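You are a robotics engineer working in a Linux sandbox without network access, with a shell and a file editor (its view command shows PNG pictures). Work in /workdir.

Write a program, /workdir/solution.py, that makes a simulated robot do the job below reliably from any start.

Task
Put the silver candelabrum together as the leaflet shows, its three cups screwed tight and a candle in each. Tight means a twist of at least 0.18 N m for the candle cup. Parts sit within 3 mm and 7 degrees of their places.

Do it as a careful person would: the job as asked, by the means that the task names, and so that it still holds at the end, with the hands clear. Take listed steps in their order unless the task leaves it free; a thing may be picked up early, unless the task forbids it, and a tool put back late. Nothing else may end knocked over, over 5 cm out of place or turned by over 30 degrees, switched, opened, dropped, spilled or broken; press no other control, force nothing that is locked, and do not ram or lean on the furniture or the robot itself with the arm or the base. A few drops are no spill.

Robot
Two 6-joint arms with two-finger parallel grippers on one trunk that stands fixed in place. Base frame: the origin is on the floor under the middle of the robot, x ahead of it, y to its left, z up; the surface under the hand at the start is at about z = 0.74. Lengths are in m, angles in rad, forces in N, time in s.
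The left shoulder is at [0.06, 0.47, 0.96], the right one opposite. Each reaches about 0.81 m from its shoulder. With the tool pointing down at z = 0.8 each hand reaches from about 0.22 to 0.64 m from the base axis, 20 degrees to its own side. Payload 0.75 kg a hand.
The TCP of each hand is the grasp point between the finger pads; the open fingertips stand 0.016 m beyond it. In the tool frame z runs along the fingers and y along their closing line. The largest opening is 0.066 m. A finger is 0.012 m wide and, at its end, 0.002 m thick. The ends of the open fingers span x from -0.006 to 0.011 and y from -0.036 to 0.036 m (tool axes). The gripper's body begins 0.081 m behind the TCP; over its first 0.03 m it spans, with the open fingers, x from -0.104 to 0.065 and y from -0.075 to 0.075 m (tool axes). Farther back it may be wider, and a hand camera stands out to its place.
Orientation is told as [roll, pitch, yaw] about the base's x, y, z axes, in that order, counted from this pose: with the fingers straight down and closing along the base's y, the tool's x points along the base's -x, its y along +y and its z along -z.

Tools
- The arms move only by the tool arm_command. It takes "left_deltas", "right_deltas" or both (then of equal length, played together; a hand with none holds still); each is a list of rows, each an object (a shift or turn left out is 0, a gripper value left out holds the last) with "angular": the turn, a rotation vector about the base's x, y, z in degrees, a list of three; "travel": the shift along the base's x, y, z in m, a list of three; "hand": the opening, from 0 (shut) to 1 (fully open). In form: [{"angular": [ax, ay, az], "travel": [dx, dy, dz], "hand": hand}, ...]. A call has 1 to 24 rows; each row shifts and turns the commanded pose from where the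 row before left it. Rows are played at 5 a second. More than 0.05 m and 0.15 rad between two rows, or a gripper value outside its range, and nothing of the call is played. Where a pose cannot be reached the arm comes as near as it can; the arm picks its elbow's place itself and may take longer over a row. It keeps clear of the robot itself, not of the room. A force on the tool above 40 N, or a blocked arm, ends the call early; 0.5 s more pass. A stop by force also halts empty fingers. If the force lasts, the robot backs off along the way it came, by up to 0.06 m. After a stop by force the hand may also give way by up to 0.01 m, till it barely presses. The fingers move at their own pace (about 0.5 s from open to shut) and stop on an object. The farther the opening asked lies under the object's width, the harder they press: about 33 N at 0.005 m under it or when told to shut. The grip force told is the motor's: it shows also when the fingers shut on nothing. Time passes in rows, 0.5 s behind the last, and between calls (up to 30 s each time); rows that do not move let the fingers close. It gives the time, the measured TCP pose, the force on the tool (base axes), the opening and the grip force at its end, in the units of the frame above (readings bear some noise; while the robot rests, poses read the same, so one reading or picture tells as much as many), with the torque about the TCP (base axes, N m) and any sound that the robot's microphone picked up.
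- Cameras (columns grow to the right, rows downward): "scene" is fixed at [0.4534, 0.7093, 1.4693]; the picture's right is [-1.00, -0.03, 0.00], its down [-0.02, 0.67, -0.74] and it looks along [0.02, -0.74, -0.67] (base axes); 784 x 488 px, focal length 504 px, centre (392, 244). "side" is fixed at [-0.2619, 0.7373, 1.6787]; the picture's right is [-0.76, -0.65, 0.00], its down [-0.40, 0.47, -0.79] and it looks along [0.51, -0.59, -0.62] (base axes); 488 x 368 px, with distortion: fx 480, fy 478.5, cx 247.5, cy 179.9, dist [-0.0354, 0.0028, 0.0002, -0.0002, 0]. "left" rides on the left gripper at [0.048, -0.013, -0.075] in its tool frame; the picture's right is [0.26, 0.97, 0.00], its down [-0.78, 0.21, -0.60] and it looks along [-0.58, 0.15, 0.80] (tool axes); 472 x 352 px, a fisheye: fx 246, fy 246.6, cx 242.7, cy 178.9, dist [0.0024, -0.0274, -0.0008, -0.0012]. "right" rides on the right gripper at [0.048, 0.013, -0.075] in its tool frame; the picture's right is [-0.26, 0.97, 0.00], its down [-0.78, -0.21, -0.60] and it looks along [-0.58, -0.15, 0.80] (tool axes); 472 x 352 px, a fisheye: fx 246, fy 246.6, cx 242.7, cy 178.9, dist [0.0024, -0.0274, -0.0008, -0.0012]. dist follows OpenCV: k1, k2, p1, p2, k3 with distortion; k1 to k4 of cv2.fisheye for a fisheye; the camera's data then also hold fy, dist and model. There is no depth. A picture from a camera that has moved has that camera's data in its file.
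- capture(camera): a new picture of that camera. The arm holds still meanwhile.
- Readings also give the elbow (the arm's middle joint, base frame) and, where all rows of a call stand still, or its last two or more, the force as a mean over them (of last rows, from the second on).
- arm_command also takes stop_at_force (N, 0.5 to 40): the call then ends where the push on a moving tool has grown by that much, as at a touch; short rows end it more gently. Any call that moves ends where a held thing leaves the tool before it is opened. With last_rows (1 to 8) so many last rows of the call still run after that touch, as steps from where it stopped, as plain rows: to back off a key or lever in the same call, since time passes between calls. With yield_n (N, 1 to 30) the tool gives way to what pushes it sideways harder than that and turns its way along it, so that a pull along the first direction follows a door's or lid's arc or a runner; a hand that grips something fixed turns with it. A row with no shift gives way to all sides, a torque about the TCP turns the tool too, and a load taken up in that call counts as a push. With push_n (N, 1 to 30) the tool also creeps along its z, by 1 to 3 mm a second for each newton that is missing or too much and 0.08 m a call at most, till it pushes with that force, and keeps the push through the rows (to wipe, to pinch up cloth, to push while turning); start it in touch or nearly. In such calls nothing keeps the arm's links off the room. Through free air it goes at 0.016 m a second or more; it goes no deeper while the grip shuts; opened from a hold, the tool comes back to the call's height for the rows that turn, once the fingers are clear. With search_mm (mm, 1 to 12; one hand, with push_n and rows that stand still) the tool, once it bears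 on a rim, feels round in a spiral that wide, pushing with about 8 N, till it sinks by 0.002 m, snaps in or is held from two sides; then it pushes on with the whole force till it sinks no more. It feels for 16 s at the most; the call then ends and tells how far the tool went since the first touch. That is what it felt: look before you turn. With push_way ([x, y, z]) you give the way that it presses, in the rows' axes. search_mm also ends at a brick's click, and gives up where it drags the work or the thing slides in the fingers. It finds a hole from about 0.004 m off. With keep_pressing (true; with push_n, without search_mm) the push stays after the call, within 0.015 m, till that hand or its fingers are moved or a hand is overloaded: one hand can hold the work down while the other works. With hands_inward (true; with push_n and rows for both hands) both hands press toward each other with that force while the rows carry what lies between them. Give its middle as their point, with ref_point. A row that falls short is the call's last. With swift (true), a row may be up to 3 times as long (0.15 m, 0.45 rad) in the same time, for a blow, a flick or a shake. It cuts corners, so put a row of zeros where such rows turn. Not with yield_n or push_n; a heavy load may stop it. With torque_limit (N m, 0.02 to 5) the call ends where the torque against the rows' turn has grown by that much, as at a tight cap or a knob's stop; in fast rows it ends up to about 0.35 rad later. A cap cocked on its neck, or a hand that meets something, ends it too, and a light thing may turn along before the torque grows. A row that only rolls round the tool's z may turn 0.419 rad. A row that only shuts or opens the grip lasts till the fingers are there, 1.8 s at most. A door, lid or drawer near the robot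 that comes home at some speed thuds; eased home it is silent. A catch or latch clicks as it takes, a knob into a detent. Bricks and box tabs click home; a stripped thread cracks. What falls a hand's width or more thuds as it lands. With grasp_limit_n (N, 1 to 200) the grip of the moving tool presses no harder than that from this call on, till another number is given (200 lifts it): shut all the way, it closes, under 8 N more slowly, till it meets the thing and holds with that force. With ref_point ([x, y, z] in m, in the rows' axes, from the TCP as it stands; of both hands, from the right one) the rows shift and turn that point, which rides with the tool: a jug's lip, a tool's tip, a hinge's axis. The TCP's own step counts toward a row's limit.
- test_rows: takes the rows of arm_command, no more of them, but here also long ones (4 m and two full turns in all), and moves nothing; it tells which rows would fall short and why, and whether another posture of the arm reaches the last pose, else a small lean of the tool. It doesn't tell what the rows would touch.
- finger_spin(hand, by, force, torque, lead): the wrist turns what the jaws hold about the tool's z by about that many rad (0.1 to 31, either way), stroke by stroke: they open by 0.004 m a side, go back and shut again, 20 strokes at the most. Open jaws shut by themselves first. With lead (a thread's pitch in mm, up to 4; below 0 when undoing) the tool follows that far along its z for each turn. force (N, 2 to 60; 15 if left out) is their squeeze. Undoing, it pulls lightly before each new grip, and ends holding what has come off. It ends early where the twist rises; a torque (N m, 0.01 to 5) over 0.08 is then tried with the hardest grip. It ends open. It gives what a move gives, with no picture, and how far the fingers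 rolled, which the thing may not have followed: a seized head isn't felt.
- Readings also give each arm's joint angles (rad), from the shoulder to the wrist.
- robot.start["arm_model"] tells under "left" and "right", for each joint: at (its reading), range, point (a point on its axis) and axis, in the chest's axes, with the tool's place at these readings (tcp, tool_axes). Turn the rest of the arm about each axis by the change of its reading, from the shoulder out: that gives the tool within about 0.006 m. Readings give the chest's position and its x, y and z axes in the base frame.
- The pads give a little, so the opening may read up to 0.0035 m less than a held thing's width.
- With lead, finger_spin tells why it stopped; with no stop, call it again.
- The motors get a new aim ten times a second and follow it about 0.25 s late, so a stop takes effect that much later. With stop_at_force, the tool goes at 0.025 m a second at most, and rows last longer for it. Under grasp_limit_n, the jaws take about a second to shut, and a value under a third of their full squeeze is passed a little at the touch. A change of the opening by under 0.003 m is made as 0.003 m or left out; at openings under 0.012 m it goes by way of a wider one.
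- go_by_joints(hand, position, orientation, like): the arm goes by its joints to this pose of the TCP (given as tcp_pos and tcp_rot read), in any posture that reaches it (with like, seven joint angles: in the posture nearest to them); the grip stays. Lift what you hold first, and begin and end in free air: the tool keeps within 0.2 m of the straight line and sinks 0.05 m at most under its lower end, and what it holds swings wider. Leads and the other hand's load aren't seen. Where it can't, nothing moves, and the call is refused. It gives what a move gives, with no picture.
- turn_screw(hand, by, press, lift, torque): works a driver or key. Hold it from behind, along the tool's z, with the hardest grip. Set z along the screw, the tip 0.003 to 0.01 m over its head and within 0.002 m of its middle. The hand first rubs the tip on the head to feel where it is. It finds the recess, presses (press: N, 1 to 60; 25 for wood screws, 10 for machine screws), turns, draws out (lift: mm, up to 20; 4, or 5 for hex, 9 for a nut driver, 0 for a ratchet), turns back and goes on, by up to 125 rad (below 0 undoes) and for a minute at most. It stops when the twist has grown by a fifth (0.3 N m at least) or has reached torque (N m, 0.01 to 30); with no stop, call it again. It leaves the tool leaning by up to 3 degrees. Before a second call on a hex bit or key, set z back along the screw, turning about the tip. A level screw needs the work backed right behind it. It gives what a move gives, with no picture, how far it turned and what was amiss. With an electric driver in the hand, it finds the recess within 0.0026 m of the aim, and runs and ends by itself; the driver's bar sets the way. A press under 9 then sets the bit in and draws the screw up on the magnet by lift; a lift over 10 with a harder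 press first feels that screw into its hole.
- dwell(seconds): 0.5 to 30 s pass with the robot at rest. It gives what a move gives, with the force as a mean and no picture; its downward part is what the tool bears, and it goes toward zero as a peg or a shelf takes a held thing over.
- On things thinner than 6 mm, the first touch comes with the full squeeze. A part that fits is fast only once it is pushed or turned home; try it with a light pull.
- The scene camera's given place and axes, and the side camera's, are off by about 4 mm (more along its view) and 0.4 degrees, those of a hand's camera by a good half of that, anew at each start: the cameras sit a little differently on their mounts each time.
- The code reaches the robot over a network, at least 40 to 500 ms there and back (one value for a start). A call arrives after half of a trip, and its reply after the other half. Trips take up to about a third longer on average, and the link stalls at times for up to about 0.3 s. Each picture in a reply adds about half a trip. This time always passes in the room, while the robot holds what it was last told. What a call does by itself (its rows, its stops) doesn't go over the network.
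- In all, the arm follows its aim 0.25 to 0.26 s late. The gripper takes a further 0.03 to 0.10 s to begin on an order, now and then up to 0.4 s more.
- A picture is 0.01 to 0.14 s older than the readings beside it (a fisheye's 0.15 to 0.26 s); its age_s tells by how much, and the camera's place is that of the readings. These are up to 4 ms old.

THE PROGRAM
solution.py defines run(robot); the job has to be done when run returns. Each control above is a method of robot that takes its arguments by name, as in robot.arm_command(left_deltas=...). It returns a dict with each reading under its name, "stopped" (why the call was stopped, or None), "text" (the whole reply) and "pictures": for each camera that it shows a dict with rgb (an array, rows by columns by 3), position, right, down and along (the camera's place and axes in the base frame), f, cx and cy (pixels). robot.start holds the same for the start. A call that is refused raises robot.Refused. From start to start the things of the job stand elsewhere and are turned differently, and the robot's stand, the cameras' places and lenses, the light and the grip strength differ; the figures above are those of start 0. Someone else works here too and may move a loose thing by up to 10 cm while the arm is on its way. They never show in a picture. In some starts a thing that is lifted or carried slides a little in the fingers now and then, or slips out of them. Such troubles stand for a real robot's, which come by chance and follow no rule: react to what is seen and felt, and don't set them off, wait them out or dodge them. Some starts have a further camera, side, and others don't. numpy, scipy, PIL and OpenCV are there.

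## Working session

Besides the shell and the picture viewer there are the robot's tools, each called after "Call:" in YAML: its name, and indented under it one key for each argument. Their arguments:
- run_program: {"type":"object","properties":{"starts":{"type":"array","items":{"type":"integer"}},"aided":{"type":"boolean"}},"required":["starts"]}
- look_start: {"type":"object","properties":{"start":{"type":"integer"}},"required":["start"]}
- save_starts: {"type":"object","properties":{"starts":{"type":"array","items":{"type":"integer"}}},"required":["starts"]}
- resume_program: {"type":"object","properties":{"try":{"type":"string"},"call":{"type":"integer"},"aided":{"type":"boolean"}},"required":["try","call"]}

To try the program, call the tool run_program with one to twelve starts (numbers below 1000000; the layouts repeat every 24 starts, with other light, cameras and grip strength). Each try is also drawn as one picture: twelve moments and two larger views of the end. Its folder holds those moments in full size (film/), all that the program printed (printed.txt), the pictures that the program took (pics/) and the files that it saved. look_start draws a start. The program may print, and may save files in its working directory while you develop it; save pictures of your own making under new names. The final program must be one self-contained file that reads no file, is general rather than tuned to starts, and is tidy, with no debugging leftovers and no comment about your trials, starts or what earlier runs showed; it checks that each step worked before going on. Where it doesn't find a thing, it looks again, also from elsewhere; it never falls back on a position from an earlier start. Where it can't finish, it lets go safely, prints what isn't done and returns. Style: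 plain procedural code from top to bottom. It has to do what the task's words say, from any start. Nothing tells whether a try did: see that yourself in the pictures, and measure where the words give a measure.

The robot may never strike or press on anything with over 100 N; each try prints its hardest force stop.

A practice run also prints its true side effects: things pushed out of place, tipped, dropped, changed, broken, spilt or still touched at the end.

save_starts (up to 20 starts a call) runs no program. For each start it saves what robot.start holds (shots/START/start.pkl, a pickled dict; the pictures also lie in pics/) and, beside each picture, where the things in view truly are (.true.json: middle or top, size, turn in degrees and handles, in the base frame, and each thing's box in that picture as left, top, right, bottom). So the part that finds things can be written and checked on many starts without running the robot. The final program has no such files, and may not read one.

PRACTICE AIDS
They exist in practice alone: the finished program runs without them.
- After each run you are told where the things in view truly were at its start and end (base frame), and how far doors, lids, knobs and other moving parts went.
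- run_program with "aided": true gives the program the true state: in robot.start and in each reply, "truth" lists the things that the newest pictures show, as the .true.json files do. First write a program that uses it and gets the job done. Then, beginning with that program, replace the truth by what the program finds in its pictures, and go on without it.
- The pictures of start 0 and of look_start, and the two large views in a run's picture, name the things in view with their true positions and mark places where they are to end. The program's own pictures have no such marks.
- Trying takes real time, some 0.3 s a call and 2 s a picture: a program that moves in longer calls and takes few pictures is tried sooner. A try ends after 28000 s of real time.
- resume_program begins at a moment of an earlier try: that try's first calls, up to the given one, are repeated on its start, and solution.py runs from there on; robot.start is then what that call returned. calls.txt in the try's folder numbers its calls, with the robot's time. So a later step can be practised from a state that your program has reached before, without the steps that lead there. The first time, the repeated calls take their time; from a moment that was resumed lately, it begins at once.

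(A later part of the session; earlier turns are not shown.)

```bash
cd /workdir && wc -l dev/src/*.py && cat dev/ex.sh && cat dev/lim.py && cat dev/src/a_head.py dev/src/b_kin.py dev/src/c_move.py
```

```text
    49 dev/src/a_head.py
    75 dev/src/b_kin.py
   202 dev/src/c_move.py
    61 dev/src/d_see.py
    35 dev/src/dev_log.py
   217 dev/src/e_shape.py
   137 dev/src/f_survey.py
   168 dev/src/g_find.py
   143 dev/src/h_room.py
   356 dev/src/i_plan.py
   472 dev/src/j_act.py
   141 dev/src/k_main.py
  2056 total
cd /workdir; cat dev/src/[a-z]_*.py dev/src/dev_log.py "$@" > solution.py; python3 -m py_compile solution.py
plain_note = note
def note(*a):
    plain_note(*a)
    if a[0] == "MISHAP":
        LOG["mishaps"] = LOG.get("mishaps", 0) + 1
        if LOG["mishaps"] > LIMIT: raise KeyboardInterrupt
LIMIT = 3
"""Put the silver candelabrum together with two soft arms, three cameras and no depth."""
import functools
import itertools

import cv2
import numpy as np
from scipy import ndimage
from scipy.optimize import least_squares
from scipy.spatial.transform import Rotation

ARMS = ("left", "right")
TABLE = 0.74
UP = np.array([0.0, 0.0, 1.0])
state = {}


def unit(v):
    return v / (np.linalg.norm(v, axis=-1, keepdims=True) + 1e-12)


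def turn(vector):
    return Rotation.from_rotvec(vector).as_matrix()


def turn_between(before, after):
    return Rotation.from_matrix(after @ before.T).as_rotvec()


def rot_y(a):
    c, s = np.cos(a), np.sin(a)
    return np.array([[c, 0, s], [0, 1, 0], [-s, 0, c]])


def rot_z(a):
    c, s = np.cos(a), np.sin(a)
    return np.array([[c, -s, 0], [s, c, 0], [0, 0, 1]])


def spot(xy, z):
    return np.array([xy[0], xy[1], z])


def gap(a, b):
    return float(np.hypot(a[0] - b[0], a[1] - b[1]))


def other(arm):
    return "left" if arm == "right" else "right"


# ---------------------------------------------------------------- arm geometry

SHOULDER = {"left": np.array([0.06, 0.47, 0.96]), "right": np.array([0.06, -0.47, 0.96])}
UPPER_ARM = np.array([0.0596, 0.0, 0.3])
FOREARM = 0.3
HAND = 0.1997
DOWN = np.diag([-1.0, 1.0, -1.0])
JOINT_LOW = np.array([-2.9, -1.6, 0.38, -2.95, 0.3, -2.95])
JOINT_HIGH = np.array([2.9, 1.205, 2.7, 2.95, 2.14, 2.95])
MOUNT = {"left": (np.array([0.0477, -0.01255, -0.0751]), turn([-0.5439, -0.4187, 1.2648])),
         "right": (np.array([0.0477, 0.01273, -0.0744]), turn([-0.4483, -0.5824, 1.7599]))}


def attitude(azimuth, lean=0.0, roll=0.0):
    """Fingers down, leaning toward an azimuth, then rolled about their own axis."""
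    return rot_z(azimuth) @ rot_y(-lean) @ DOWN @ rot_z(roll)


def bearing(arm, p):
    return float(np.arctan2(p[1] - SHOULDER[arm][1], p[0] - SHOULDER[arm][0]))


def links(arm, q):
    """Elbow, wrist and the tool's axes at these joint angles."""
    upper = rot_z(q[0]) @ rot_y(q[1])
    fore = upper @ rot_y(q[2])
    elbow = SHOULDER[arm] + upper @ UPPER_ARM
    return elbow, elbow + FOREARM * fore[:, 2], fore @ rot_z(q[3]) @ rot_y(q[4]) @ rot_z(q[5])


def forward(arm, q):
    _, wrist, axes = links(arm, q)
    return wrist + HAND * axes[:, 2], axes


def inverse(arm, p, axes):
    """Joint angles for a pose, elbow up; None if the wrist can't get there."""
    w = p - HAND * axes[:, 2] - SHOULDER[arm]
    upper, crank = np.linalg.norm(UPPER_ARM), np.arctan2(UPPER_ARM[0], UPPER_ARM[2])
    cosine = (w @ w - upper ** 2 - FOREARM ** 2) / (2 * upper * FOREARM)
    if cosine > 1:
        return None
    bend = np.arccos(cosine)
    yaw = np.arctan2(w[1], w[0])
    pitch = np.arctan2(np.hypot(w[0], w[1]), w[2]) - np.arctan2(FOREARM * np.sin(bend), upper + FOREARM * cosine)
    m = (rot_z(yaw) @ rot_y(pitch + bend)).T @ axes
    return np.array([yaw, pitch - crank, bend + crank, np.arctan2(m[1, 2], m[0, 2]),
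                     np.arccos(np.clip(m[2, 2], -1, 1)), np.arctan2(m[2, 1], -m[2, 0])])


def true_pose(arm, q, error=None):
    """Where the tool really is. error: joint zeros (6), tilt (2) and shift (3) of the arm, camera mount (6)."""
    e = state["error"][arm] if error is None else error
    p, axes = forward(arm, q + e[:6])
    tilt = turn([e[6], e[7], 0.0])
    return SHOULDER[arm] + e[8:11] + tilt @ (p - SHOULDER[arm]), tilt @ axes


def true_camera(arm, q, error=None):
    e = state["error"][arm] if error is None else error
    p, axes = true_pose(arm, q, e)
    return p + axes @ (MOUNT[arm][0] + e[14:17]), axes @ turn(e[11:14]) @ MOUNT[arm][1]


def joints_for(arm, p, axes, slack=0.0):
    """Joint readings at which the tool is really at this pose; None near a limit or a singular posture."""
    e = state["error"][arm]
    tilt = turn([e[6], e[7], 0.0])
    q = inverse(arm, SHOULDER[arm] + tilt.T @ (p - SHOULDER[arm] - e[8:11]), tilt.T @ axes)
    if q is None:
        return None
    q = q - e[:6]
    return q if (q > JOINT_LOW - slack).all() and (q < JOINT_HIGH + slack).all() else None


# ---------------------------------------------------------------- moving

STICTION = np.array([0.0028, 0.016, 0.007, 0.0022, 0.004, 0.0033])
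OPEN = 0.066


def read_pose(arm):
    reply = state["reply"]
    return np.array(reply[arm + "_tcp_pos"]), Rotation.from_euler("xyz", reply[arm + "_tcp_rot"]).as_matrix() @ DOWN


def read_joints(arm):
    """The mean of the joint readings and of what the pose reading implies."""
    sign = np.array([-1, 1, 1, -1, 1, -1]) if arm == "left" else 1
    read = np.delete(state["reply"][arm + "_joint angles"], 2) * sign
    implied = inverse(arm, *read_pose(arm))
    return read if implied is None or np.abs(implied - read).max() > 0.012 else (read + implied) / 2


def tool(arm):
    return true_pose(arm, read_joints(arm))


def opening(arm):
    return state["reply"][arm + "_grip_width"]


def droop(arm, q):
    """How far each joint comes to rest beyond its aim under the arm's weight."""
    elbow, wrist, axes = links(arm, q)
    out = np.array([np.cos(q[0]), np.sin(q[0]), 0.0])
    mass = wrist + 0.11 * axes[:, 2]
    load = 9.81 * np.array([0, (mass - SHOULDER[arm]) @ out, (mass - elbow) @ out, 0, 0, 0])
    return load * np.array([0, 0.0046, 0.0012, 0, 0, 0])


def rows_along(arm, aims):
    poses = [state["aim"][arm]] + [forward(arm, q) for q in aims]
    return [{"travel": (b[0] - a[0]).tolist(), "angular": np.degrees(turn_between(a[1], b[1])).tolist()}
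            for a, b in zip(poses, poses[1:])]


def command(arm, rows, **options):
    """Play rows and keep track of the commanded pose. Returns False at a torque limit; any other stop is an error."""
    for first in range(0, len(rows), 24):
        batch = rows[first:first + 24]
        reply = state["reply"] = state["robot"].arm_command(**{arm + "_deltas": batch}, **options)
        if reply["stopped"] or any("out of reach" in key for key in reply):
            note(arm, len(batch), options, reply["stopped"], [reply[k] for k in reply if "out of reach" in k])  # dev
            state["aim"][arm] = read_pose(arm)
            if "torque_limit" in options and "torque" in (reply["stopped"] or ""):
                return False
            raise RuntimeError(reply["stopped"] or "a pose was out of reach")
        p, axes = state["aim"][arm]
        for row in batch:
            p = p + np.array(row.get("travel", (0, 0, 0)))
            axes = turn(np.radians(row.get("angular", (0, 0, 0)))) @ axes
        state["aim"][arm] = p, axes
    return True


def follow(arm, path, width=None, rest=0, learn=True):
    """Go through these joint readings, aiming ahead of each joint by the pull it needs to move that way."""
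    ahead, back = state["pull"][arm]
    way, travelled, aims = np.zeros(6), np.zeros(6), []
    for q, step in zip(path, np.diff([read_joints(arm)] + list(path), axis=0)):
        fresh = (np.abs(step) > 1e-4) & (np.sign(step) != way)
        way = np.where(fresh, np.sign(step), way)
        travelled = np.where(fresh, 0, travelled) + step
        aims.append(q - droop(arm, q) + (ahead + back) / 2 + way * (ahead - back) / 2)
    rows = []
    for row in rows_along(arm, aims):
        parts = int(max(np.linalg.norm(row["travel"]) / 0.0495, np.linalg.norm(row["angular"]) / 8.5)) + 1
        rows += [{key: [v / parts for v in row[key]] for key in row} for _ in range(parts)]
    rows += [{} for _ in range(rest)]
    if width is not None:
        rows[0]["hand"] = min(width / OPEN, 1.0)
    command(arm, rows)
    if learn:
        short = 0.6 * np.clip(path[-1] - read_joints(arm), -0.012, 0.012)
        ahead += short * (travelled > 0.0015)
        back += short * (travelled < -0.0015)


def eased(count):
    """Fractions of a move that start and end gently."""
    speed = np.minimum(np.minimum(np.arange(count) + 0.6, count - np.arange(count) - 0.4), 2.0)
    return np.cumsum(speed) / speed.sum()


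def joint_line(arm, start, goal, pace=0.036):
    count = 1
    while True:
        path = [start + (goal - start) * f for f in eased(count)]
        poses = [forward(arm, q) for q in [start] + path]
        excess = max(max(np.linalg.norm(b[0] - a[0]) / pace, np.linalg.norm(turn_between(a[1], b[1])) / (3.3 * pace))
                     for a, b in zip(poses, poses[1:]))
        if excess <= 1:
            return path
        count = max(count + 1, int(count * excess * 0.8))


def straight_line(arm, start, goal, pace=0.02):
    """Joint readings along a straight line between two true poses; None if the arm can't follow it."""
    shift, spin = goal[0] - start[0], turn_between(start[1], goal[1])
    count = int(max(np.linalg.norm(shift) / pace, np.linalg.norm(spin) / 0.08)) + 2
    path = [joints_for(arm, start[0] + f * shift, turn(f * spin) @ start[1], 0.04) for f in eased(count)]
    if any(q is None for q in path) or np.abs(np.diff(path, axis=0)).max() > 0.5:
        return None
    return path


def glide(arm, p, axes, pace=0.02, **options):
    path = straight_line(arm, tool(arm), (p, axes), pace)
    if path is not None:
        follow(arm, path, **options)
    return path is not None


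def carried(arm, point, q=None):
    """Where a point given in the tool's axes is."""
    p, axes = true_pose(arm, read_joints(arm) if q is None else q)
    return p + axes @ point


def trimmed(arm, q, point, target):
    """Bring a point of the tool over a target, mostly with the wrist, whose joints stick the least."""
    weight = np.array([0.12, 0.0, 0.04, 1.0, 1.0, 0.0])
    here = carried(arm, point, q)
    slope = np.array([carried(arm, point, q + 1e-4 * step) - here for step in np.diag(weight)]).T[:2] / 1e-4
    step = slope.T @ np.linalg.solve(slope @ slope.T + 1e-4 * np.eye(2), (target - here)[:2])
    return q + weight * np.clip(step, -0.05, 0.05)


def plumb(arm, point, target):
    """Joint readings that put a point of the tool on a target nearly straight above or below it."""
    p, axes = tool(arm)
    q = joints_for(arm, p + UP * (target - p - axes @ point)[2], axes, 0.06)
    return read_joints(arm) if q is None else trimmed(arm, q, point, target)


def ease_to(arm, point, target, pace=0.004, **options):
    follow(arm, joint_line(arm, read_joints(arm), plumb(arm, point, target), pace), **options)


def line_up(arm, point, target, tolerance=0.0004):
    for _ in range(4):
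        if gap(carried(arm, point), target) < tolerance:
            break
        follow(arm, [trimmed(arm, read_joints(arm), point, target)])


def feel_in(arm, point, mouth, sink):
    """Lower a held part's opening past a mouth; where it rests on the rim, circle lightly until it drops in."""
    pressed = plumb(arm, point, mouth - UP * (sink + 0.0045))
    follow(arm, joint_line(arm, read_joints(arm), pressed, 0.002), learn=False)
    for size in (0.0, 0.0016, 0.0027, 0.0038):
        if size:
            angles = np.arange(14) * np.pi / 6
            ring = mouth + size * np.stack([np.cos(angles), np.sin(angles), 0 * angles], 1)
            follow(arm, [trimmed(arm, pressed, point, p) for p in ring] + [pressed], learn=False)
        note("   feel", size, mm(carried(arm, point) - mouth))  # dev
        if carried(arm, point)[2] < mouth[2] - sink:
            return True
    return False


def come_down(arm, point, target, axes, tolerance):
    """Bring a point of the tool down onto a target, ever more slowly."""
    for above, pace in ((0.025, 0.015), (0.01, 0.005)):
        if carried(arm, point)[2] > target[2] + above + 0.004:
            glide(arm, target + UP * above - axes @ point, axes, pace)
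    for _ in range(3):
        ease_to(arm, point, target)
        if abs(carried(arm, point)[2] - target[2]) < 0.0015:
            break
    line_up(arm, point, target, tolerance)
    note("   down", mm(carried(arm, point) - target))  # dev


def roll(arm, angle, **options):
    count = int(abs(angle) / 0.41) + 1
    row = {"angular": np.degrees(state["aim"][arm][1][:, 2] * angle / count).tolist()}
    return command(arm, [row] * count, **options)


def set_fingers(arm, width, force=None):
    options = {} if force is None else {"grasp_limit_n": force}
    command(arm, [{"hand": min(width / OPEN, 1.0)}, {}], **options)
    return opening(arm)


def take_over(arm):
    """Give the arm an absolute aim, since the commanded pose can't be read."""
    q = read_joints(arm)
    p, axes = forward(arm, q - droop(arm, q))
    angles = Rotation.from_matrix(axes @ DOWN).as_euler("xyz")
    state["reply"] = state["robot"].go_by_joints(hand=arm, position=p.tolist(), orientation=angles.tolist(),
                                                 like=state["reply"][arm + "_joint angles"])
    state["aim"][arm] = p, axes
```

```bash
cd /workdir && cat dev/src/j_act.py
```

```text
# ---------------------------------------------------------------- getting about and looking closely

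def travel(arm, goal, width, obstacles, held=None):
    """Take an arm to a posture by a clear way; empty fingers open to a width as it starts."""
    corners = None if goal is None else route(arm, read_joints(arm), goal, width, obstacles, held)
    if corners is None:
        raise RuntimeError("the " + arm + " arm has no clear way")
    path = [q for a, b in zip(corners, corners[1:]) for q in joint_line(arm, a, b)]
    follow(arm, path, None if held else width, rest=2)


def park(arm):
    if np.abs(read_joints(arm) - parking(arm)).max() > 0.1:
        travel(arm, parking(arm), OPEN, world_now())


def rise_to(arm, z, **options):
    """Lift the tool straight up to a height, or as nearly straight as the arm can."""
    p, axes = tool(arm)
    if z > p[2] + 0.002 and not glide(arm, spot(p, z), axes, 0.012, **options):
        q = read_joints(arm)
        follow(arm, joint_line(arm, q, raised(arm, q, z - p[2]), 0.012), **options)


def look_at(arm, place, obstacles):
    """Two pictures of a place from different sides."""
    options = []
    for azimuth, lean, distance in itertools.product(HEADINGS, (0.1, 0.45), (0.11, 0.14, 0.17)):
        axes = attitude(azimuth, lean)
        q = joints_for(arm, place - axes @ [-0.02, 0, distance], axes)
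        if q is not None:
            options.append((strain(q) + 0.3 * np.abs(q - read_joints(arm)).sum() + 20 * distance, azimuth, q))
    views, used = [], []
    for _, azimuth, q in sorted(options, key=lambda option: option[0]):
        if len(views) < 2 and all(np.cos(azimuth - a) < 0.3 for a in used) and clearance(arm, [q], OPEN, obstacles) > 0.02:
            travel(arm, q, OPEN, obstacles)
            views.append(take_view(arm))
            used.append(azimuth)
    return views


def best_fit(views, kind, poses, freedom):
    """The best of the fits from several starting poses, the first one preferred, and the share of it confirmed."""
    fits = [fit(views, kind, pose, freedom, 0.003, True) for pose in poses]
    merits = [share * min(count / 20, 1) * (0.85 if k else 1) for k, (_, share, count) in enumerate(fits)]
    pose, share, count = fits[int(np.argmax(merits))]
    keep(views, kind, poses[0], pose, share, count)  # dev
    return pose, share * min(count / 20, 1)


def without_held(view, held):
    """A view with the held part blanked out."""
    p, axes = true_pose(view["arm"], view["q"])
    pixels = project(view, p + (held["p"] + surface(held["kind"]) @ held["axes"].T) @ axes.T)
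    mask = np.ones(view["clear"].shape, np.uint8)
    columns, rows = np.clip(np.round(pixels).astype(int), 0, np.array(mask.shape[::-1]) - 1).T
    mask[rows, columns] = 0
    return dict(view, clear=view["clear"] * cv2.erode(mask, np.ones((9, 9), np.uint8)))


def check_grip(pick):
    if abs(opening(pick["arm"]) - pick["width"]) > 0.003:
        raise RuntimeError("the " + pick["held"]["kind"] + " has turned over in the fingers or left them")


def check_hold(pick, views):
    """Correct where the held part sits in the fingers, in case it has slid or swung."""
    check_grip(pick)
    held, local, starts = pick["held"], [], []
    for view in views:
        p, axes = true_pose(view["arm"], view["q"])
        local.append(dict(view, origin=(view["origin"] - p) @ axes, axes=axes.T @ view["axes"],
                          clear=within_lens(view) if pick["width"] > 0.024 else view["clear"]))
    kind, pinch, shifts = held["kind"], GRIP[held["kind"]][0] * held["axes"][:, 2], shifts_within([0.008, 0, 0.008])
    for swing in np.linspace(-0.6, 0.6, 21):
        p, axes = held["p"] + pinch - rot_y(swing) @ pinch, rot_y(swing) @ held["axes"]
        scores = edge_scores(local, kind, (p, axes), shifts, True) - 8 * np.linalg.norm(shifts, axis=1) - 0.15 * abs(swing)
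        starts.append((scores.max(), p + shifts[scores.argmax()], axes))
    poses = [(held["p"], held["axes"])] + [start[1:] for start in sorted(starts, key=lambda start: -start[0])[:4]]
    (p, axes), share = best_fit(local, kind, poses, loose([0.001, 0.0003, 0.001], [0, 0.02, 0], about=pinch))
    note("   hold", mm(p - held["p"]), np.degrees(turn_between(held["axes"], axes)[1]).round(1), round(share, 2))  # dev
    if share > (0.2 if kind == "branch" else 0.27):
        held.update(p=p, axes=axes)


# ---------------------------------------------------------------- taking and setting down

def doubt(place, complaint):
    """Ask for a new survey, unless the last one was made for this very place and has confirmed it."""
    if not any(np.linalg.norm(place - earlier) < 0.005 for earlier in state["doubted"]):
        state["doubted"].append(place)
        raise RuntimeError(complaint)


def still_there(arm, part):
    """A part as the hand above it sees it."""
    views, kind, offset = [take_view(arm)], part["kind"], 0.0
    if kind == "foot":
        kind, offset = "rod", UP * (ROD_TOP - height("rod"))
    freedom, flanks = resting_freedom(part)
    (p, axes), share = locate(views, kind, (part["p"] + offset, part["axes"]), shifts_within([0.01, 0.01, 0]), freedom, flanks)
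    note("   there", mm(p - offset - part["p"]), round(share, 2))  # dev
    if share > (0.3 if upright(part) else 0.22):
        return dict(part, p=p - offset, axes=axes)
    doubt(part["p"], "the " + part["kind"] + " isn't where it was")
    return part


def seize(part, plan):
    """Close the fingers on a part on the table. Returns the grasp as it really is."""
    arm, kind, width = plan["arm"], part["kind"], plan["grip"][3]
    note("take", kind, mm(part["p"]), arm, plan["grip"][0], round(plan["cost"], 1))  # dev
    park(other(arm))
    travel(arm, joints_for(arm, plan["p"] + UP * plan["rise"], plan["axes"], 0.03), plan["open"], world_now())
    seen = ways_up(still_there(arm, part))[plan["way"]]
    pick = grasp(seen, arm, plan["grip"])
    pinch = pick["held"]["p"] + GRIP[kind][0] * pick["held"]["axes"][:, 2]
    come_down(arm, pinch, pick["p"] + pick["axes"] @ pinch, pick["axes"], 0.0008)
    p, axes = tool(arm)
    pick["held"]["p"] += ((pick["p"] + pick["axes"] @ pinch - p) @ axes - pinch) * [1, 0, 1]
    state["open"] = pick["open"]
    gripped = set_fingers(arm, 0, 14 if kind == "candle" else 200)
    note("   gripped", gripped, state["reply"][arm + "_finger_force"])  # dev
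    if not max(width - 0.0075, 0.003) < gripped < width + 0.003:
        raise RuntimeError("the fingers didn't get the " + kind)
    return dict(pick, width=gripped, source=(seen["p"], seen["axes"]))


def take(part, plan):
    """Lift a part off the table; the branch goes higher, since its arms may swing."""
    pick = seize(part, plan)
    state.update(holding=pick, loose=[other_part for other_part in state["loose"] if other_part is not part])
    rise_to(pick["arm"], tool(pick["arm"])[0][2] + pick["rise"] + 0.06 * (part["kind"] == "branch"), rest=2)
    check_grip(pick)
    return pick


def let_go(pick):
    state["holding"] = None
    set_fingers(pick["arm"], pick["open"], 200)


def set_down(pick, p, axes):
    """Stand or lay the held part on the table. Returns the part at its new place."""
    arm, held, kind = pick["arm"], pick["held"], pick["held"]["kind"]
    note("set down", kind, mm(p))  # dev
    above = holding(held, p + UP * pick["rise"], axes)
    travel(arm, joints_for(arm, *above, 0.03), pick["width"], world_now(), held)
    check_hold(pick, [take_view(arm)])
    come_down(arm, held["p"], p + UP * 0.003, holding(held, p, axes)[1], 0.002)
    ease_to(arm, held["p"], p - UP * 0.0015, 0.003, learn=False)
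    part = settled(kind, carried(arm, held["p"]), axes)
    let_go(pick)
    rise_to(arm, above[0][2], rest=2)
    return part


def move_part(part, plan):
    checkpoint()  # dev
    pick = take(part, plan)
    state["loose"].append(set_down(pick, *plan["rest"]))


def slide_foot(plan):
    """Slide the foot to the building site by its rod; it is too heavy to lift at arm's length."""
    checkpoint()  # dev
    arm, foot, site = plan["arm"], state["foot"], state["sockets"][0]
    pick = seize(foot, plan)
    if not glide(arm, *plan["end"], 0.007, learn=False):
        raise RuntimeError("the foot can't be slid to the building site")
    note("   slid", mm(tool(arm)[0] - plan["end"][0]), state["reply"][arm + "_contact_force"])  # dev
    follow(arm, [read_joints(arm)], learn=False)
    foot["p"] = spot(carried(arm, pick["held"]["p"] + GRIP["foot"][0] * pick["held"]["axes"][:, 2]), TABLE)
    let_go(pick)
    rise_to(arm, tool(arm)[0][2] + pick["rise"])
    views = look_at(arm, foot["p"], np.r_[world_now(), [[*foot["p"][:2], 0.012, TABLE, TABLE + ROD_TOP]]])
    (p, _), share = locate(views, "foot", (foot["p"], np.eye(3)), shifts_within([0.012, 0.012, 0]), loose([0.003, 0.003, 0.0005]))
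    note("   foot", mm(p - site), mm(p - foot["p"]), round(share, 2))  # dev
    if share < 0.3 or gap(p, site) > 0.025:
        raise RuntimeError("the foot isn't at the building site")
    foot["p"] = spot(p, TABLE)
    set_sockets(p, state["heading"])


# ---------------------------------------------------------------- mounting

def beneath(kind, index):
    """The piece that a part is aimed at, and where it should be."""
    base = state["sockets"][index]
    if kind in ORDER[:5]:
        return "rod", base + UP * (ROD_TOP - height("rod"))
    if kind == "pan" and index:
        return "seat", base + UP * (SEAT["pan"] - 0.013)
    below = ORDER[ORDER.index(kind) - 1]
    return below, base + UP * SEAT[below]


def socket_seen(index, place):
    """Take note of where a socket was seen: the middle one places the foot, an outer one turns the branch."""
    site = state["sockets"][0]
    if index:
        along = (place - site) * (1 if index == 1 else -1)
        set_sockets(site, np.arctan2(along[1], along[0]))
    else:
        set_sockets(place, state["heading"])
        state["foot"]["p"] = state["sockets"][0]


def sight(pick, index, goal):
    """Look at a socket from the sides and from in front, past the held part. Returns where the part begins to slide on."""
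    arm, held, kind = pick["arm"], pick["held"], pick["held"]["kind"]
    obstacles, mouth = world_now(), state["sockets"][index] + UP * MOUTH[kind]
    aside = 0.027 * max(0.0, 1 - np.arccos(np.clip(-held["axes"][2, 2], -1, 1)) / 0.52)
    postures = {}
    for step in sorted(range(-5, 6), key=abs):
        p, axes = holding(held, mouth + UP * HOVER, rot_z(0.2 * step) @ goal)
        q, inner = joints_for(arm, p - aside * axes[:, 0], axes, 0.05 * (step == 0)), postures.get(step - np.sign(step))
        if q is not None and (step == 0 or inner is not None and np.abs(q - inner).max() < 0.6
                              and clearance(arm, [q], pick["width"], obstacles, held) > 0.006):
            postures[step] = q
    if not postures:
        raise RuntimeError("no room to look at the place for the " + kind)
    pair = max(itertools.product(postures, repeat=2),
               key=lambda s: min(s[1] - s[0], 6) - 0.2 * abs(s[0] + s[1]) - 0.5 * sum(strain(postures[k]) for k in s))
    views = []
    for step in [k for k in dict.fromkeys(pair) if k] + [0]:
        travel(arm, postures[step], pick["width"], obstacles, held)
        views.append(take_view(arm))
    check_hold(pick, views[-2:])
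    target, expected = beneath(kind, index)
    tipping = 0.009 if index and kind == "pan" else 0.0
    shifts = shifts_within([0.004, 0.016, tipping] if index else [0.007, 0.007, 0], rot_z(state["heading"]))
    (p, _), share = locate([without_held(view, held) for view in views], target, (expected, np.eye(3)), shifts,
                           loose([0.002, 0.002, 0.002 if tipping else 0.0007]))
    note("   sight", pair, target, mm(p - expected), round(share, 2))  # dev
    if share < 0.22:
        doubt(mouth, "the place for the " + kind + " isn't where it was")
        return mouth
    socket_seen(index, p)
    return mouth + p - expected


def put_on(pick, index, goal, mouth):
    """Bring the held part onto a socket's mouth and feel it in. Returns whether it went in."""
    arm, held, kind = pick["arm"], pick["held"], pick["held"]["kind"]
    point, (p, axes) = held["p"], holding(held, mouth + UP * 0.028, goal)
    q = joints_for(arm, p, axes, 0.05)
    if q is None or np.abs(q - read_joints(arm)).max() > 0.8:
        raise RuntimeError("the " + kind + " has turned too far in the fingers")
    follow(arm, joint_line(arm, read_joints(arm), q, 0.025))
    come_down(arm, point, mouth + UP * 0.004, axes, 0.0004)
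    sink = 0.0035
    if kind == "pan" and index:
        mouth, sink = spot(mouth, state["sockets"][index][2] + MOUTH[kind]), 0.0145
    elif kind == "cup":
        beside = mouth + 0.0055 * axes[:, 1]
        line_up(arm, point, beside, 0.001)
        ease_to(arm, point, beside - UP * 0.004, 0.002, learn=False)
        mouth, sink = spot(mouth, carried(arm, point)[2]), 0.0011
        note("   rim", mm(carried(arm, point) - beside))  # dev
        ease_to(arm, point, beside + UP * 0.004)
        line_up(arm, point, mouth)
    return feel_in(arm, point, mouth, sink)


def slide_home(pick, index):
    """Lower a part that is on its socket as far as the hand has room."""
    arm, held, kind = pick["arm"], pick["held"], pick["held"]["kind"]
    obstacles, base = world_now(), state["sockets"][index][2]
    here, (p, axes) = carried(arm, held["p"]), tool(arm)
    low = max(base + MOUTH[kind] - 0.012, base + SEAT[kind])
    for z in np.linspace(low, base + SEAT[kind], int((low - base - SEAT[kind]) / 0.003) + 2):
        q = joints_for(arm, p + UP * (z - here[2]), axes, 0.02)
        if kind not in TRIPLE and (q is None or clearance(arm, [q], pick["open"], obstacles) < 0.002):
            break
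        low = z
    while True:
        z = max(low, here[2] - 0.02)
        ease_to(arm, held["p"], spot(here, z), 0.005, learn=False)
        reached = carried(arm, held["p"])[2]
        note("   slid", mm(reached - base - SEAT[kind]), mm(z - base - SEAT[kind]), mm(carried(arm, held["p"]) - here)[:2])  # dev
        if z == low or reached > here[2] - 0.002:
            break
        here = spot(here, reached)
    if kind in ("nozzle", "candle") and reached > low + 0.0015:
        ease_to(arm, held["p"], spot(here, low - 0.008), 0.002, learn=False)
        note("   pressed", mm(carried(arm, held["p"])[2] - low))  # dev


def find_heading(views):
    """The mounted branch's heading, the one nearest to the last of the two that look alike, and how well it shows."""
    site, guess = state["sockets"][0], state["heading"]
    ends = [index for index in (1, 2) if ("pan", index) in state["done"]]
    if not ends:
        swings = sorted(np.radians(np.arange(-90, 90, 4)), key=abs)
        poses = [(site + UP * SEAT["branch"], rot_z(guess + swing)) for swing in swings]
        (_, axes), share = best_fit(views, "branch", poses, loose([0.0007] * 3, [0.005, 0.02, 0.04], rot_z(guess)))
        return np.arctan2(axes[1, 0], axes[0, 0]), share
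    headings, scores = guess + np.radians(np.arange(-90, 90)), 0.0
    play = shifts_within([0.004, 0, 0 if 0 in state["tight"] else 0.008], step=0.002)
    for index in ends:
        shifts = np.concatenate([socket_places(site, h)[index] - state["sockets"][index] + play @ rot_z(h).T for h in headings])
        scores += edge_scores(views, "pan", (seated("pan", index)["p"], np.eye(3)), shifts).reshape(len(headings), -1).max(1)
    note("   pans", np.round(np.sort(scores / len(ends))[[-1, -10, 90]], 2))  # dev
    return headings[scores.argmax()], (scores.max() - np.median(scores)) / len(ends)


def look_at_branch(arm):
    """Find out where the branch points. Returns how well it shows."""
    site = state["sockets"][0]
    top = max([site[2] + ROD_TOP] + [posts(seated(*place))[:, 4].max() for place in state["done"]])
    rise_to(arm, top + 0.06)
    heading, share = find_heading(look_at(arm, site + UP * SEAT["branch"], np.r_[world_now(), [[*site[:2], 0.13, TABLE, top]]]))
    note("   heading", np.degrees([state["heading"], heading]).round(1), round(share, 2))  # dev
    set_sockets(site, heading)
    return share


def on_seat(views, kind, index):
    """Whether the views show a part on its seat. A screwed cup may have taken its socket along."""
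    if kind == "branch":
        return find_heading(views)[1] > 0.22
    place = seated(kind, index)["p"]
    reach = [0.012, 0.012, 0] if kind == "cup" else [0.007, 0.007, 0.008] if kind == "pan" and index else [0.004, 0.004, 0]
    (p, _), share = locate(views, kind, (place, np.eye(3)), shifts_within(reach), loose([0.001, 0.001, 0.002]))
    note("   seated", mm(p - place), round(share, 2))  # dev
    if share > 0.25 and kind == "cup":
        socket_seen(index, p)
    return share > 0.25


def withdraw(pick, index):
    """Let a mounted part go and lift the hand. Returns whether the part is seen on its seat."""
    arm, kind = pick["arm"], pick["held"]["kind"]
    part = seated(kind, index)
    over_part = tool(arm)[0][2] - carried(arm, pick["held"]["p"])[2]
    let_go(pick)
    if kind == "branch":
        p, axes = tool(arm)
        if pick["grip"][0][0] == "faces" and not glide(arm, p - 0.04 * unit(spot(axes[:, 2], 0)), axes, 0.006):
            command(arm, [{"travel": (-0.008 * unit(spot(axes[:, 2], 0))).tolist()}] * 5)
        return look_at_branch(arm) > 0.22
    rise_to(arm, part["p"][2] + over_part + 0.04, rest=2)
    seen = on_seat([take_view(arm)], kind, index)
    rise_to(arm, max(part["p"][2] + height(kind), state["sockets"][index][2] + ROD_TOP) + 0.04)
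    return seen or on_seat(look_at(arm, middle(part), np.r_[world_now(), posts(part)]), kind, index)


def mount(part, index, plan):
    checkpoint()  # dev
    kind, goal = part["kind"], plan["goal"]
    pick = take(part, plan)
    for miss in (0, 0.002, -0.002):
        mouth = sight(pick, index, goal)
        across = np.cross(UP, unit(spot(state["sockets"][index] - state["sockets"][0], 0)))
        if put_on(pick, index, goal, mouth + miss * across):
            break
        rise_to(pick["arm"], tool(pick["arm"])[0][2] + HOVER + 0.008)
    else:
        raise RuntimeError("the " + kind + " won't go on")
    if kind == "branch":
        set_sockets(state["sockets"][0], np.arctan2(goal[1, 0], goal[0, 0]))
    state["unsure"] = kind, index
    if kind == "cup":
        screw_on(pick, index)
    else:
        slide_home(pick, index)
    if not withdraw(pick, index):
        raise RuntimeError("the " + kind + " isn't to be seen on its seat")
    state["done"].append((kind, index))
    state["unsure"] = None
    if (kind, index) == ("cup", 0):
        look_at_branch(pick["arm"])


# ---------------------------------------------------------------- screwing

WRIST_RANGE = 2.8
# The twist read at the wrist, friction included, at which a cup is tight with a margin.
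TIGHT = 0.265
CUP_PAD = np.array([GRIP["cup"][1], 0, GRIP["cup"][2]])
CUP_OPEN = 0.043


def twist(arm):
    """The torque against tightening; a high one is read again, since the readings are noisy."""
    readings = [state["reply"][arm + "_ft_torque"][2]]
    while len(readings) < 6 and np.mean(readings) > TIGHT - 0.07 / len(readings):
        readings.append(state["robot"].dwell(seconds=0.5)[arm + "_ft_torque"][2])
    return float(np.mean(readings))


def snug(arm):
    """Turn a gripped cup in small steps until it is tight, slips or runs free. Returns the highest twist felt."""
    felt, width = [0.0], opening(arm)
    while read_joints(arm)[5] < WRIST_RANGE and felt[-1] < TIGHT and opening(arm) > width - 0.0018:
        roll(arm, 0.07)
        felt.append(twist(arm))
        note("     snug", round(read_joints(arm)[5], 3), round(felt[-1], 3), opening(arm), mm(tool(arm)[0]))  # dev
        if felt[-1] < max(felt) - 0.1 or len(felt) > 5 and max(felt[-4:]) < max(felt[:-4]) + 0.02:
            break
    return max(felt)


def tighten(arm, index, centre, proud, briskly):
    """Turn a cup that stands so far proud of its seat, stroke by stroke, until it is tight. Ends with open fingers."""
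    seat, peak, stalls = seated("cup", index)["p"][2], 0.0, 0
    for _ in range(18):
        roll(arm, -WRIST_RANGE - read_joints(arm)[5])
        target = spot(centre, seat + proud + GRIP["cup"][0])
        if abs(carried(arm, CUP_PAD)[2] - target[2]) > 0.0015:
            ease_to(arm, CUP_PAD, target)
        line_up(arm, CUP_PAD, target, 0.0007)
        if not 0.029 < set_fingers(arm, 0, 200) < 0.037:
            raise RuntimeError("the cup isn't on its thread")
        before = carried(arm, CUP_PAD)
        free = briskly and roll(arm, 2 * WRIST_RANGE, torque_limit=0.09)
        note("   stroke", free, round(read_joints(arm)[5], 2), state["reply"][arm + "_ft_torque"][2], opening(arm), mm(before - target), mm(carried(arm, CUP_PAD) - target))  # dev
        if free:
            centre = (2 * centre + before + carried(arm, CUP_PAD)) / 4
            proud = max(proud - 0.0009, 0.0)
        else:
            if not index:
                command(arm, [{"travel": [0, 0, -0.009 if stalls else -0.005]}] * 2)
            peak = max(peak, snug(arm))
            stalls += peak > 0.15
            briskly = not stalls
            follow(arm, [read_joints(arm)], learn=False)
        set_fingers(arm, CUP_OPEN)
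        if not free:
            take_over(arm)
        if peak > TIGHT or stalls == 3:
            break
    if peak < TIGHT - 0.03:
        raise RuntimeError("the cup doesn't get tight")
    state["tight"].add(index)


def screw_on(pick, index):
    """Start a held cup on its thread, turning it about its own axis, and tighten it."""
    arm, point = pick["arm"], pick["held"]["p"]
    centre = carried(arm, point)
    q = plumb(arm, point, centre - UP * 0.003)
    follow(arm, [trimmed(arm, np.r_[q[:5], angle], point, centre) for angle in np.arange(q[5], WRIST_RANGE, 0.14)], learn=False)
    note("   started", mm(carried(arm, point) - centre), state["reply"][arm + "_ft_torque"][2], opening(arm))  # dev
    state["holding"] = None
    set_fingers(arm, CUP_OPEN)
    tighten(arm, index, centre, 0.0065, True)
    pick["held"].update(p=CUP_PAD + UP * GRIP["cup"][0])


def retighten(index):
    """Grip a mounted cup anew and turn it until it is tight."""
    checkpoint()  # dev
    cup, obstacles = seated("cup", index), world_now()
    arm = min(ARMS, key=lambda a: gap(SHOULDER[a], cup["p"]))
    axes = attitude(bearing(arm, cup["p"]), 0.0, -WRIST_RANGE + 0.1)
    target = cup["p"] + UP * GRIP["cup"][0]
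    note("retighten", index, arm)  # dev
    park(other(arm))
    views = look_at(arm, target, obstacles)
    travel(arm, joints_for(arm, target + UP * 0.05 - axes @ CUP_PAD, axes, 0.05), CUP_OPEN + 0.006, obstacles)
    (p, _), share = locate(views + [take_view(arm)], "cup", (cup["p"] + UP * 0.003, np.eye(3)),
                           shifts_within([0.008, 0.008, 0.003]), loose([0.002] * 3))
    note("   cup", mm(p - cup["p"]), round(share, 2))  # dev
    if share < 0.22:
        doubt(cup["p"], "the cup isn't where it was")
    proud = float(np.clip(p[2] - cup["p"][2], 0, 0.007))
    come_down(arm, CUP_PAD, spot(p, target[2] + proud), axes, 0.001)
    tighten(arm, index, p, proud, False)
    look_at_branch(arm)
```

```bash
cd /workdir && cat dev/src/k_main.py dev/src/dev_log.py
```

```text
# ---------------------------------------------------------------- the job

def places_left():
    return [(kind, index) for kind in ORDER for index in sockets(kind) if (kind, index) not in state["done"]]


def take_stock(views, parts):
    """Take over what a survey found: the loose parts, and where the foot and the mounted branch now are."""
    state.update(foot=next(p for p in parts if p["kind"] == "foot"), loose=[p for p in parts if p["kind"] != "foot"])
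    site = state["foot"]["p"] = spot(state["foot"]["p"], TABLE)
    if "heading" in state:
        set_sockets(site, state["heading"])
    if ("branch", 0) in state["done"] + [state["unsure"]]:
        set_sockets(site, find_heading(best_views(views, site + UP * SEAT["branch"], 6))[0])


def look_around():
    """Survey the table and find the foot and the loose parts; what is missing is looked for again from elsewhere.

    A part that was last put on its socket counts as mounted if it shows there, or if it is nowhere on the table.
    """
    wanted = {"foot": 1} | {kind: n for kind in ORDER if (n := sum(k == kind for k, _ in places_left()))}
    unsure, views = state["unsure"], []
    tallest = max((seated(*place)["p"][2] + height(place[0]) for place in state["done"] + [unsure]
                   if place and place[0] != "branch"), default=0.0)
    for offset in ((0, 0, 0, 0, 0, 0), (-0.02, 0.04, 0.01, 15, 0, 0), (-0.01, 0.07, 0.02, -15, 0, 0)):
        for arm in ARMS:
            views += survey(arm, np.array(offset) + [0, 0, max(tallest - 0.925, 0.0), 0, 0, 0])
        if not state["mat"]:
            for arm in ARMS:
                learn_mat(arm, [view for view in views if view["arm"] == arm])
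            calibrate(views)
        parts = find_parts(views, wanted)
        note("found", [(p["kind"], mm(p["p"])[:2].tolist(), round(float(p["axes"][2, 2]), 2), round(p["share"], 2)) for p in parts])  # dev
        missing = [kind for kind, count in wanted.items() for _ in range(count - sum(p["kind"] == kind for p in parts))]
        if "foot" not in missing:
            take_stock(views, parts)
            if not missing or unsure and missing == [unsure[0]] and on_seat(best_views(views, seated(*unsure)["p"], 6), *unsure):
                break
    if "foot" in missing:
        raise RuntimeError("the foot isn't to be seen")
    if unsure and unsure[0] in missing:
        state["done"].append(unsure)
    state["unsure"] = None
    if "room" not in state:
        map_room(views, parts)


def set_up_foot():
    """Clear the way to a building site and slide the foot there."""
    choose_site()
    note("site", mm(state["sockets"][0]), np.degrees(state["heading"]), state["busy"])  # dev
    if gap(state["foot"]["p"], state["sockets"][0]) < 0.025:
        set_sockets(state["foot"]["p"], state["heading"])
        return
    for _ in range(12):
        plan = plan_slide()
        if plan["total"] == np.inf:
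            break
        if not plan["in_the_way"]:
            slide_foot(plan)
            return
        move = next(filter(None, (next_relay(part, 0, plan["lane"]) for part in plan["in_the_way"])), None)
        if move is None:
            break
        move_part(*move)
    raise RuntimeError("the foot's way to the building site can't be cleared")


def lay_out(kind):
    """Move the parts of a kind that can't go straight to their sockets to where they can. Returns the pairing."""
    for _ in range(8):
        pairs = assignment(kind)
        move = next(filter(None, (next_relay(part, index) for part, index, plan in pairs if plan["total"] == np.inf)), None)
        if move is None:
            break
        move_part(*move)
    return pairs


def assemble():
    """Mount what is left, in the leaflet's order."""
    for index in sockets("cup"):
        if ("cup", index) in state["done"] and index not in state["tight"]:
            retighten(index)
    for kind in dict.fromkeys(kind for kind, _ in places_left()):
        lay_out(kind)
    for kind, _ in places_left():
        pairs = lay_out(kind)
        if not pairs or pairs[0][2]["total"] == np.inf:
            raise RuntimeError("a " + kind + " is missing or out of reach")
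        mount(*pairs[0])


def free_hand(arm):
    """Put back what a hand holds, or else loosen its fingers."""
    pick, state["holding"] = state["holding"], None
    if pick and opening(arm) > 0.005:
        pick["width"], lowest = opening(arm), carried(arm, pick["held"]["p"])[2]
        rise_to(arm, tool(arm)[0][2] + max(TABLE + ROD_TOP + 0.04 - lowest, 0.03))
        set_down(pick, *pick["source"])
    else:
        set_fingers(arm, max(opening(arm), min(state["open"], opening(arm) + 0.02)), 200)


def make_safe():
    """After a mishap: put back what is held, free the fingers and park."""
    for arm in ARMS:
        take_over(arm)
    for arm in sorted(ARMS, key=lambda a: not state["holding"] or state["holding"]["arm"] != a):
        if np.abs(read_joints(arm) - parking(arm)).max() > 0.1:
            free_hand(arm)
            rise_to(arm, tool(arm)[0][2] + 0.06)
            rise_to(arm, 1.0)
            follow(arm, joint_line(arm, read_joints(arm), parking(arm)), OPEN)


def run(robot):
    state.clear()
    state.update(robot=robot, reply=robot.start, aim={}, mat={}, error={arm: np.zeros(17) for arm in ARMS},
                 pull={arm: np.array([STICTION, -STICTION]) for arm in ARMS}, holding=None, open=OPEN,
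                 done=[], unsure=None, tight=set(), doubted=[])
    for _ in range(12):
        try:
            make_safe()
            look_around()
            if not state["done"]:
                set_up_foot()
            assemble()
            for arm in ARMS:
                park(arm)
            return
        except (RuntimeError, robot.Refused) as mishap:
            print("Starting over:", mishap)
            note("MISHAP", traceback.format_exc())  # dev
    try:
        make_safe()
    except (RuntimeError, robot.Refused) as mishap:
        print("The hands aren't parked:", mishap)
    print("Not mounted:", [kind for kind, _ in places_left()], "- cups not tight:", 3 - len(state["tight"]))

import pickle, time, sys, traceback, copy
np.set_printoptions(precision=4, suppress=True, linewidth=200)
LOG = {"views": [], "fits": [], "ckpt": {}, "calls": 0}
OUT = open("out.txt", "w")
def note(*a): print("%6.1f %4d" % (state["reply"].get("t", 0), LOG["calls"]), *a, file=OUT, flush=True)
def mm(v): return np.round(np.asarray(v) * 1000, 1)
def logged(view):
    view["id"] = len(LOG["views"])
    LOG["views"].append(dict({k: view[k] for k in ("arm", "q", "lens")}, width=opening(view["arm"]), call=LOG["calls"], png=cv2.imencode(".png", view["rgb"].astype(np.uint8))[1]))
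    return view
def keep(views, kind, start, pose, share, count):
    LOG["fits"].append(dict(views=[(v["id"], v["origin"], v["axes"], np.packbits(v["clear"] > 0.5)) for v in views], kind=kind, start=start, pose=pose, share=share, count=count,
                            who=[f.name for f in traceback.extract_stack()[-3:-1]], call=LOG["calls"]))
def checkpoint():
    LOG["ckpt"][LOG["calls"]] = copy.deepcopy({k: v for k, v in state.items() if k not in ("robot", "reply", "room", "floor", "tops")})
    note("CKPT", "cpu %.0f" % time.process_time())
def dump():
    LOG["state"] = {k: v for k, v in state.items() if k not in ("robot", "reply")}
    pickle.dump(LOG, open("log.pkl", "wb"))
class Counted:
    def __init__(self, robot): self.robot, self.start, self.Refused = robot, robot.start, robot.Refused
    def __getattr__(self, name):
        def call(**kw):
            LOG["calls"] += 1
            return getattr(self.robot, name)(**kw)
        return call
def restore(robot, folder, call):
    old = pickle.load(open("/workdir/runs/%s/log.pkl" % folder, "rb"))
    state.update(old["state"]); state.update(old["ckpt"][call]); state.update(robot=robot, reply=robot.start); LOG["calls"] = call
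real_run = main = run
def run(robot):
    try: main(Counted(robot))
    except BaseException: note(traceback.format_exc()); print("CRASH")
    note("END", state.get("done") and len(state["done"]), state.get("tight"), "cpu %.0f" % time.process_time()); dump()
```

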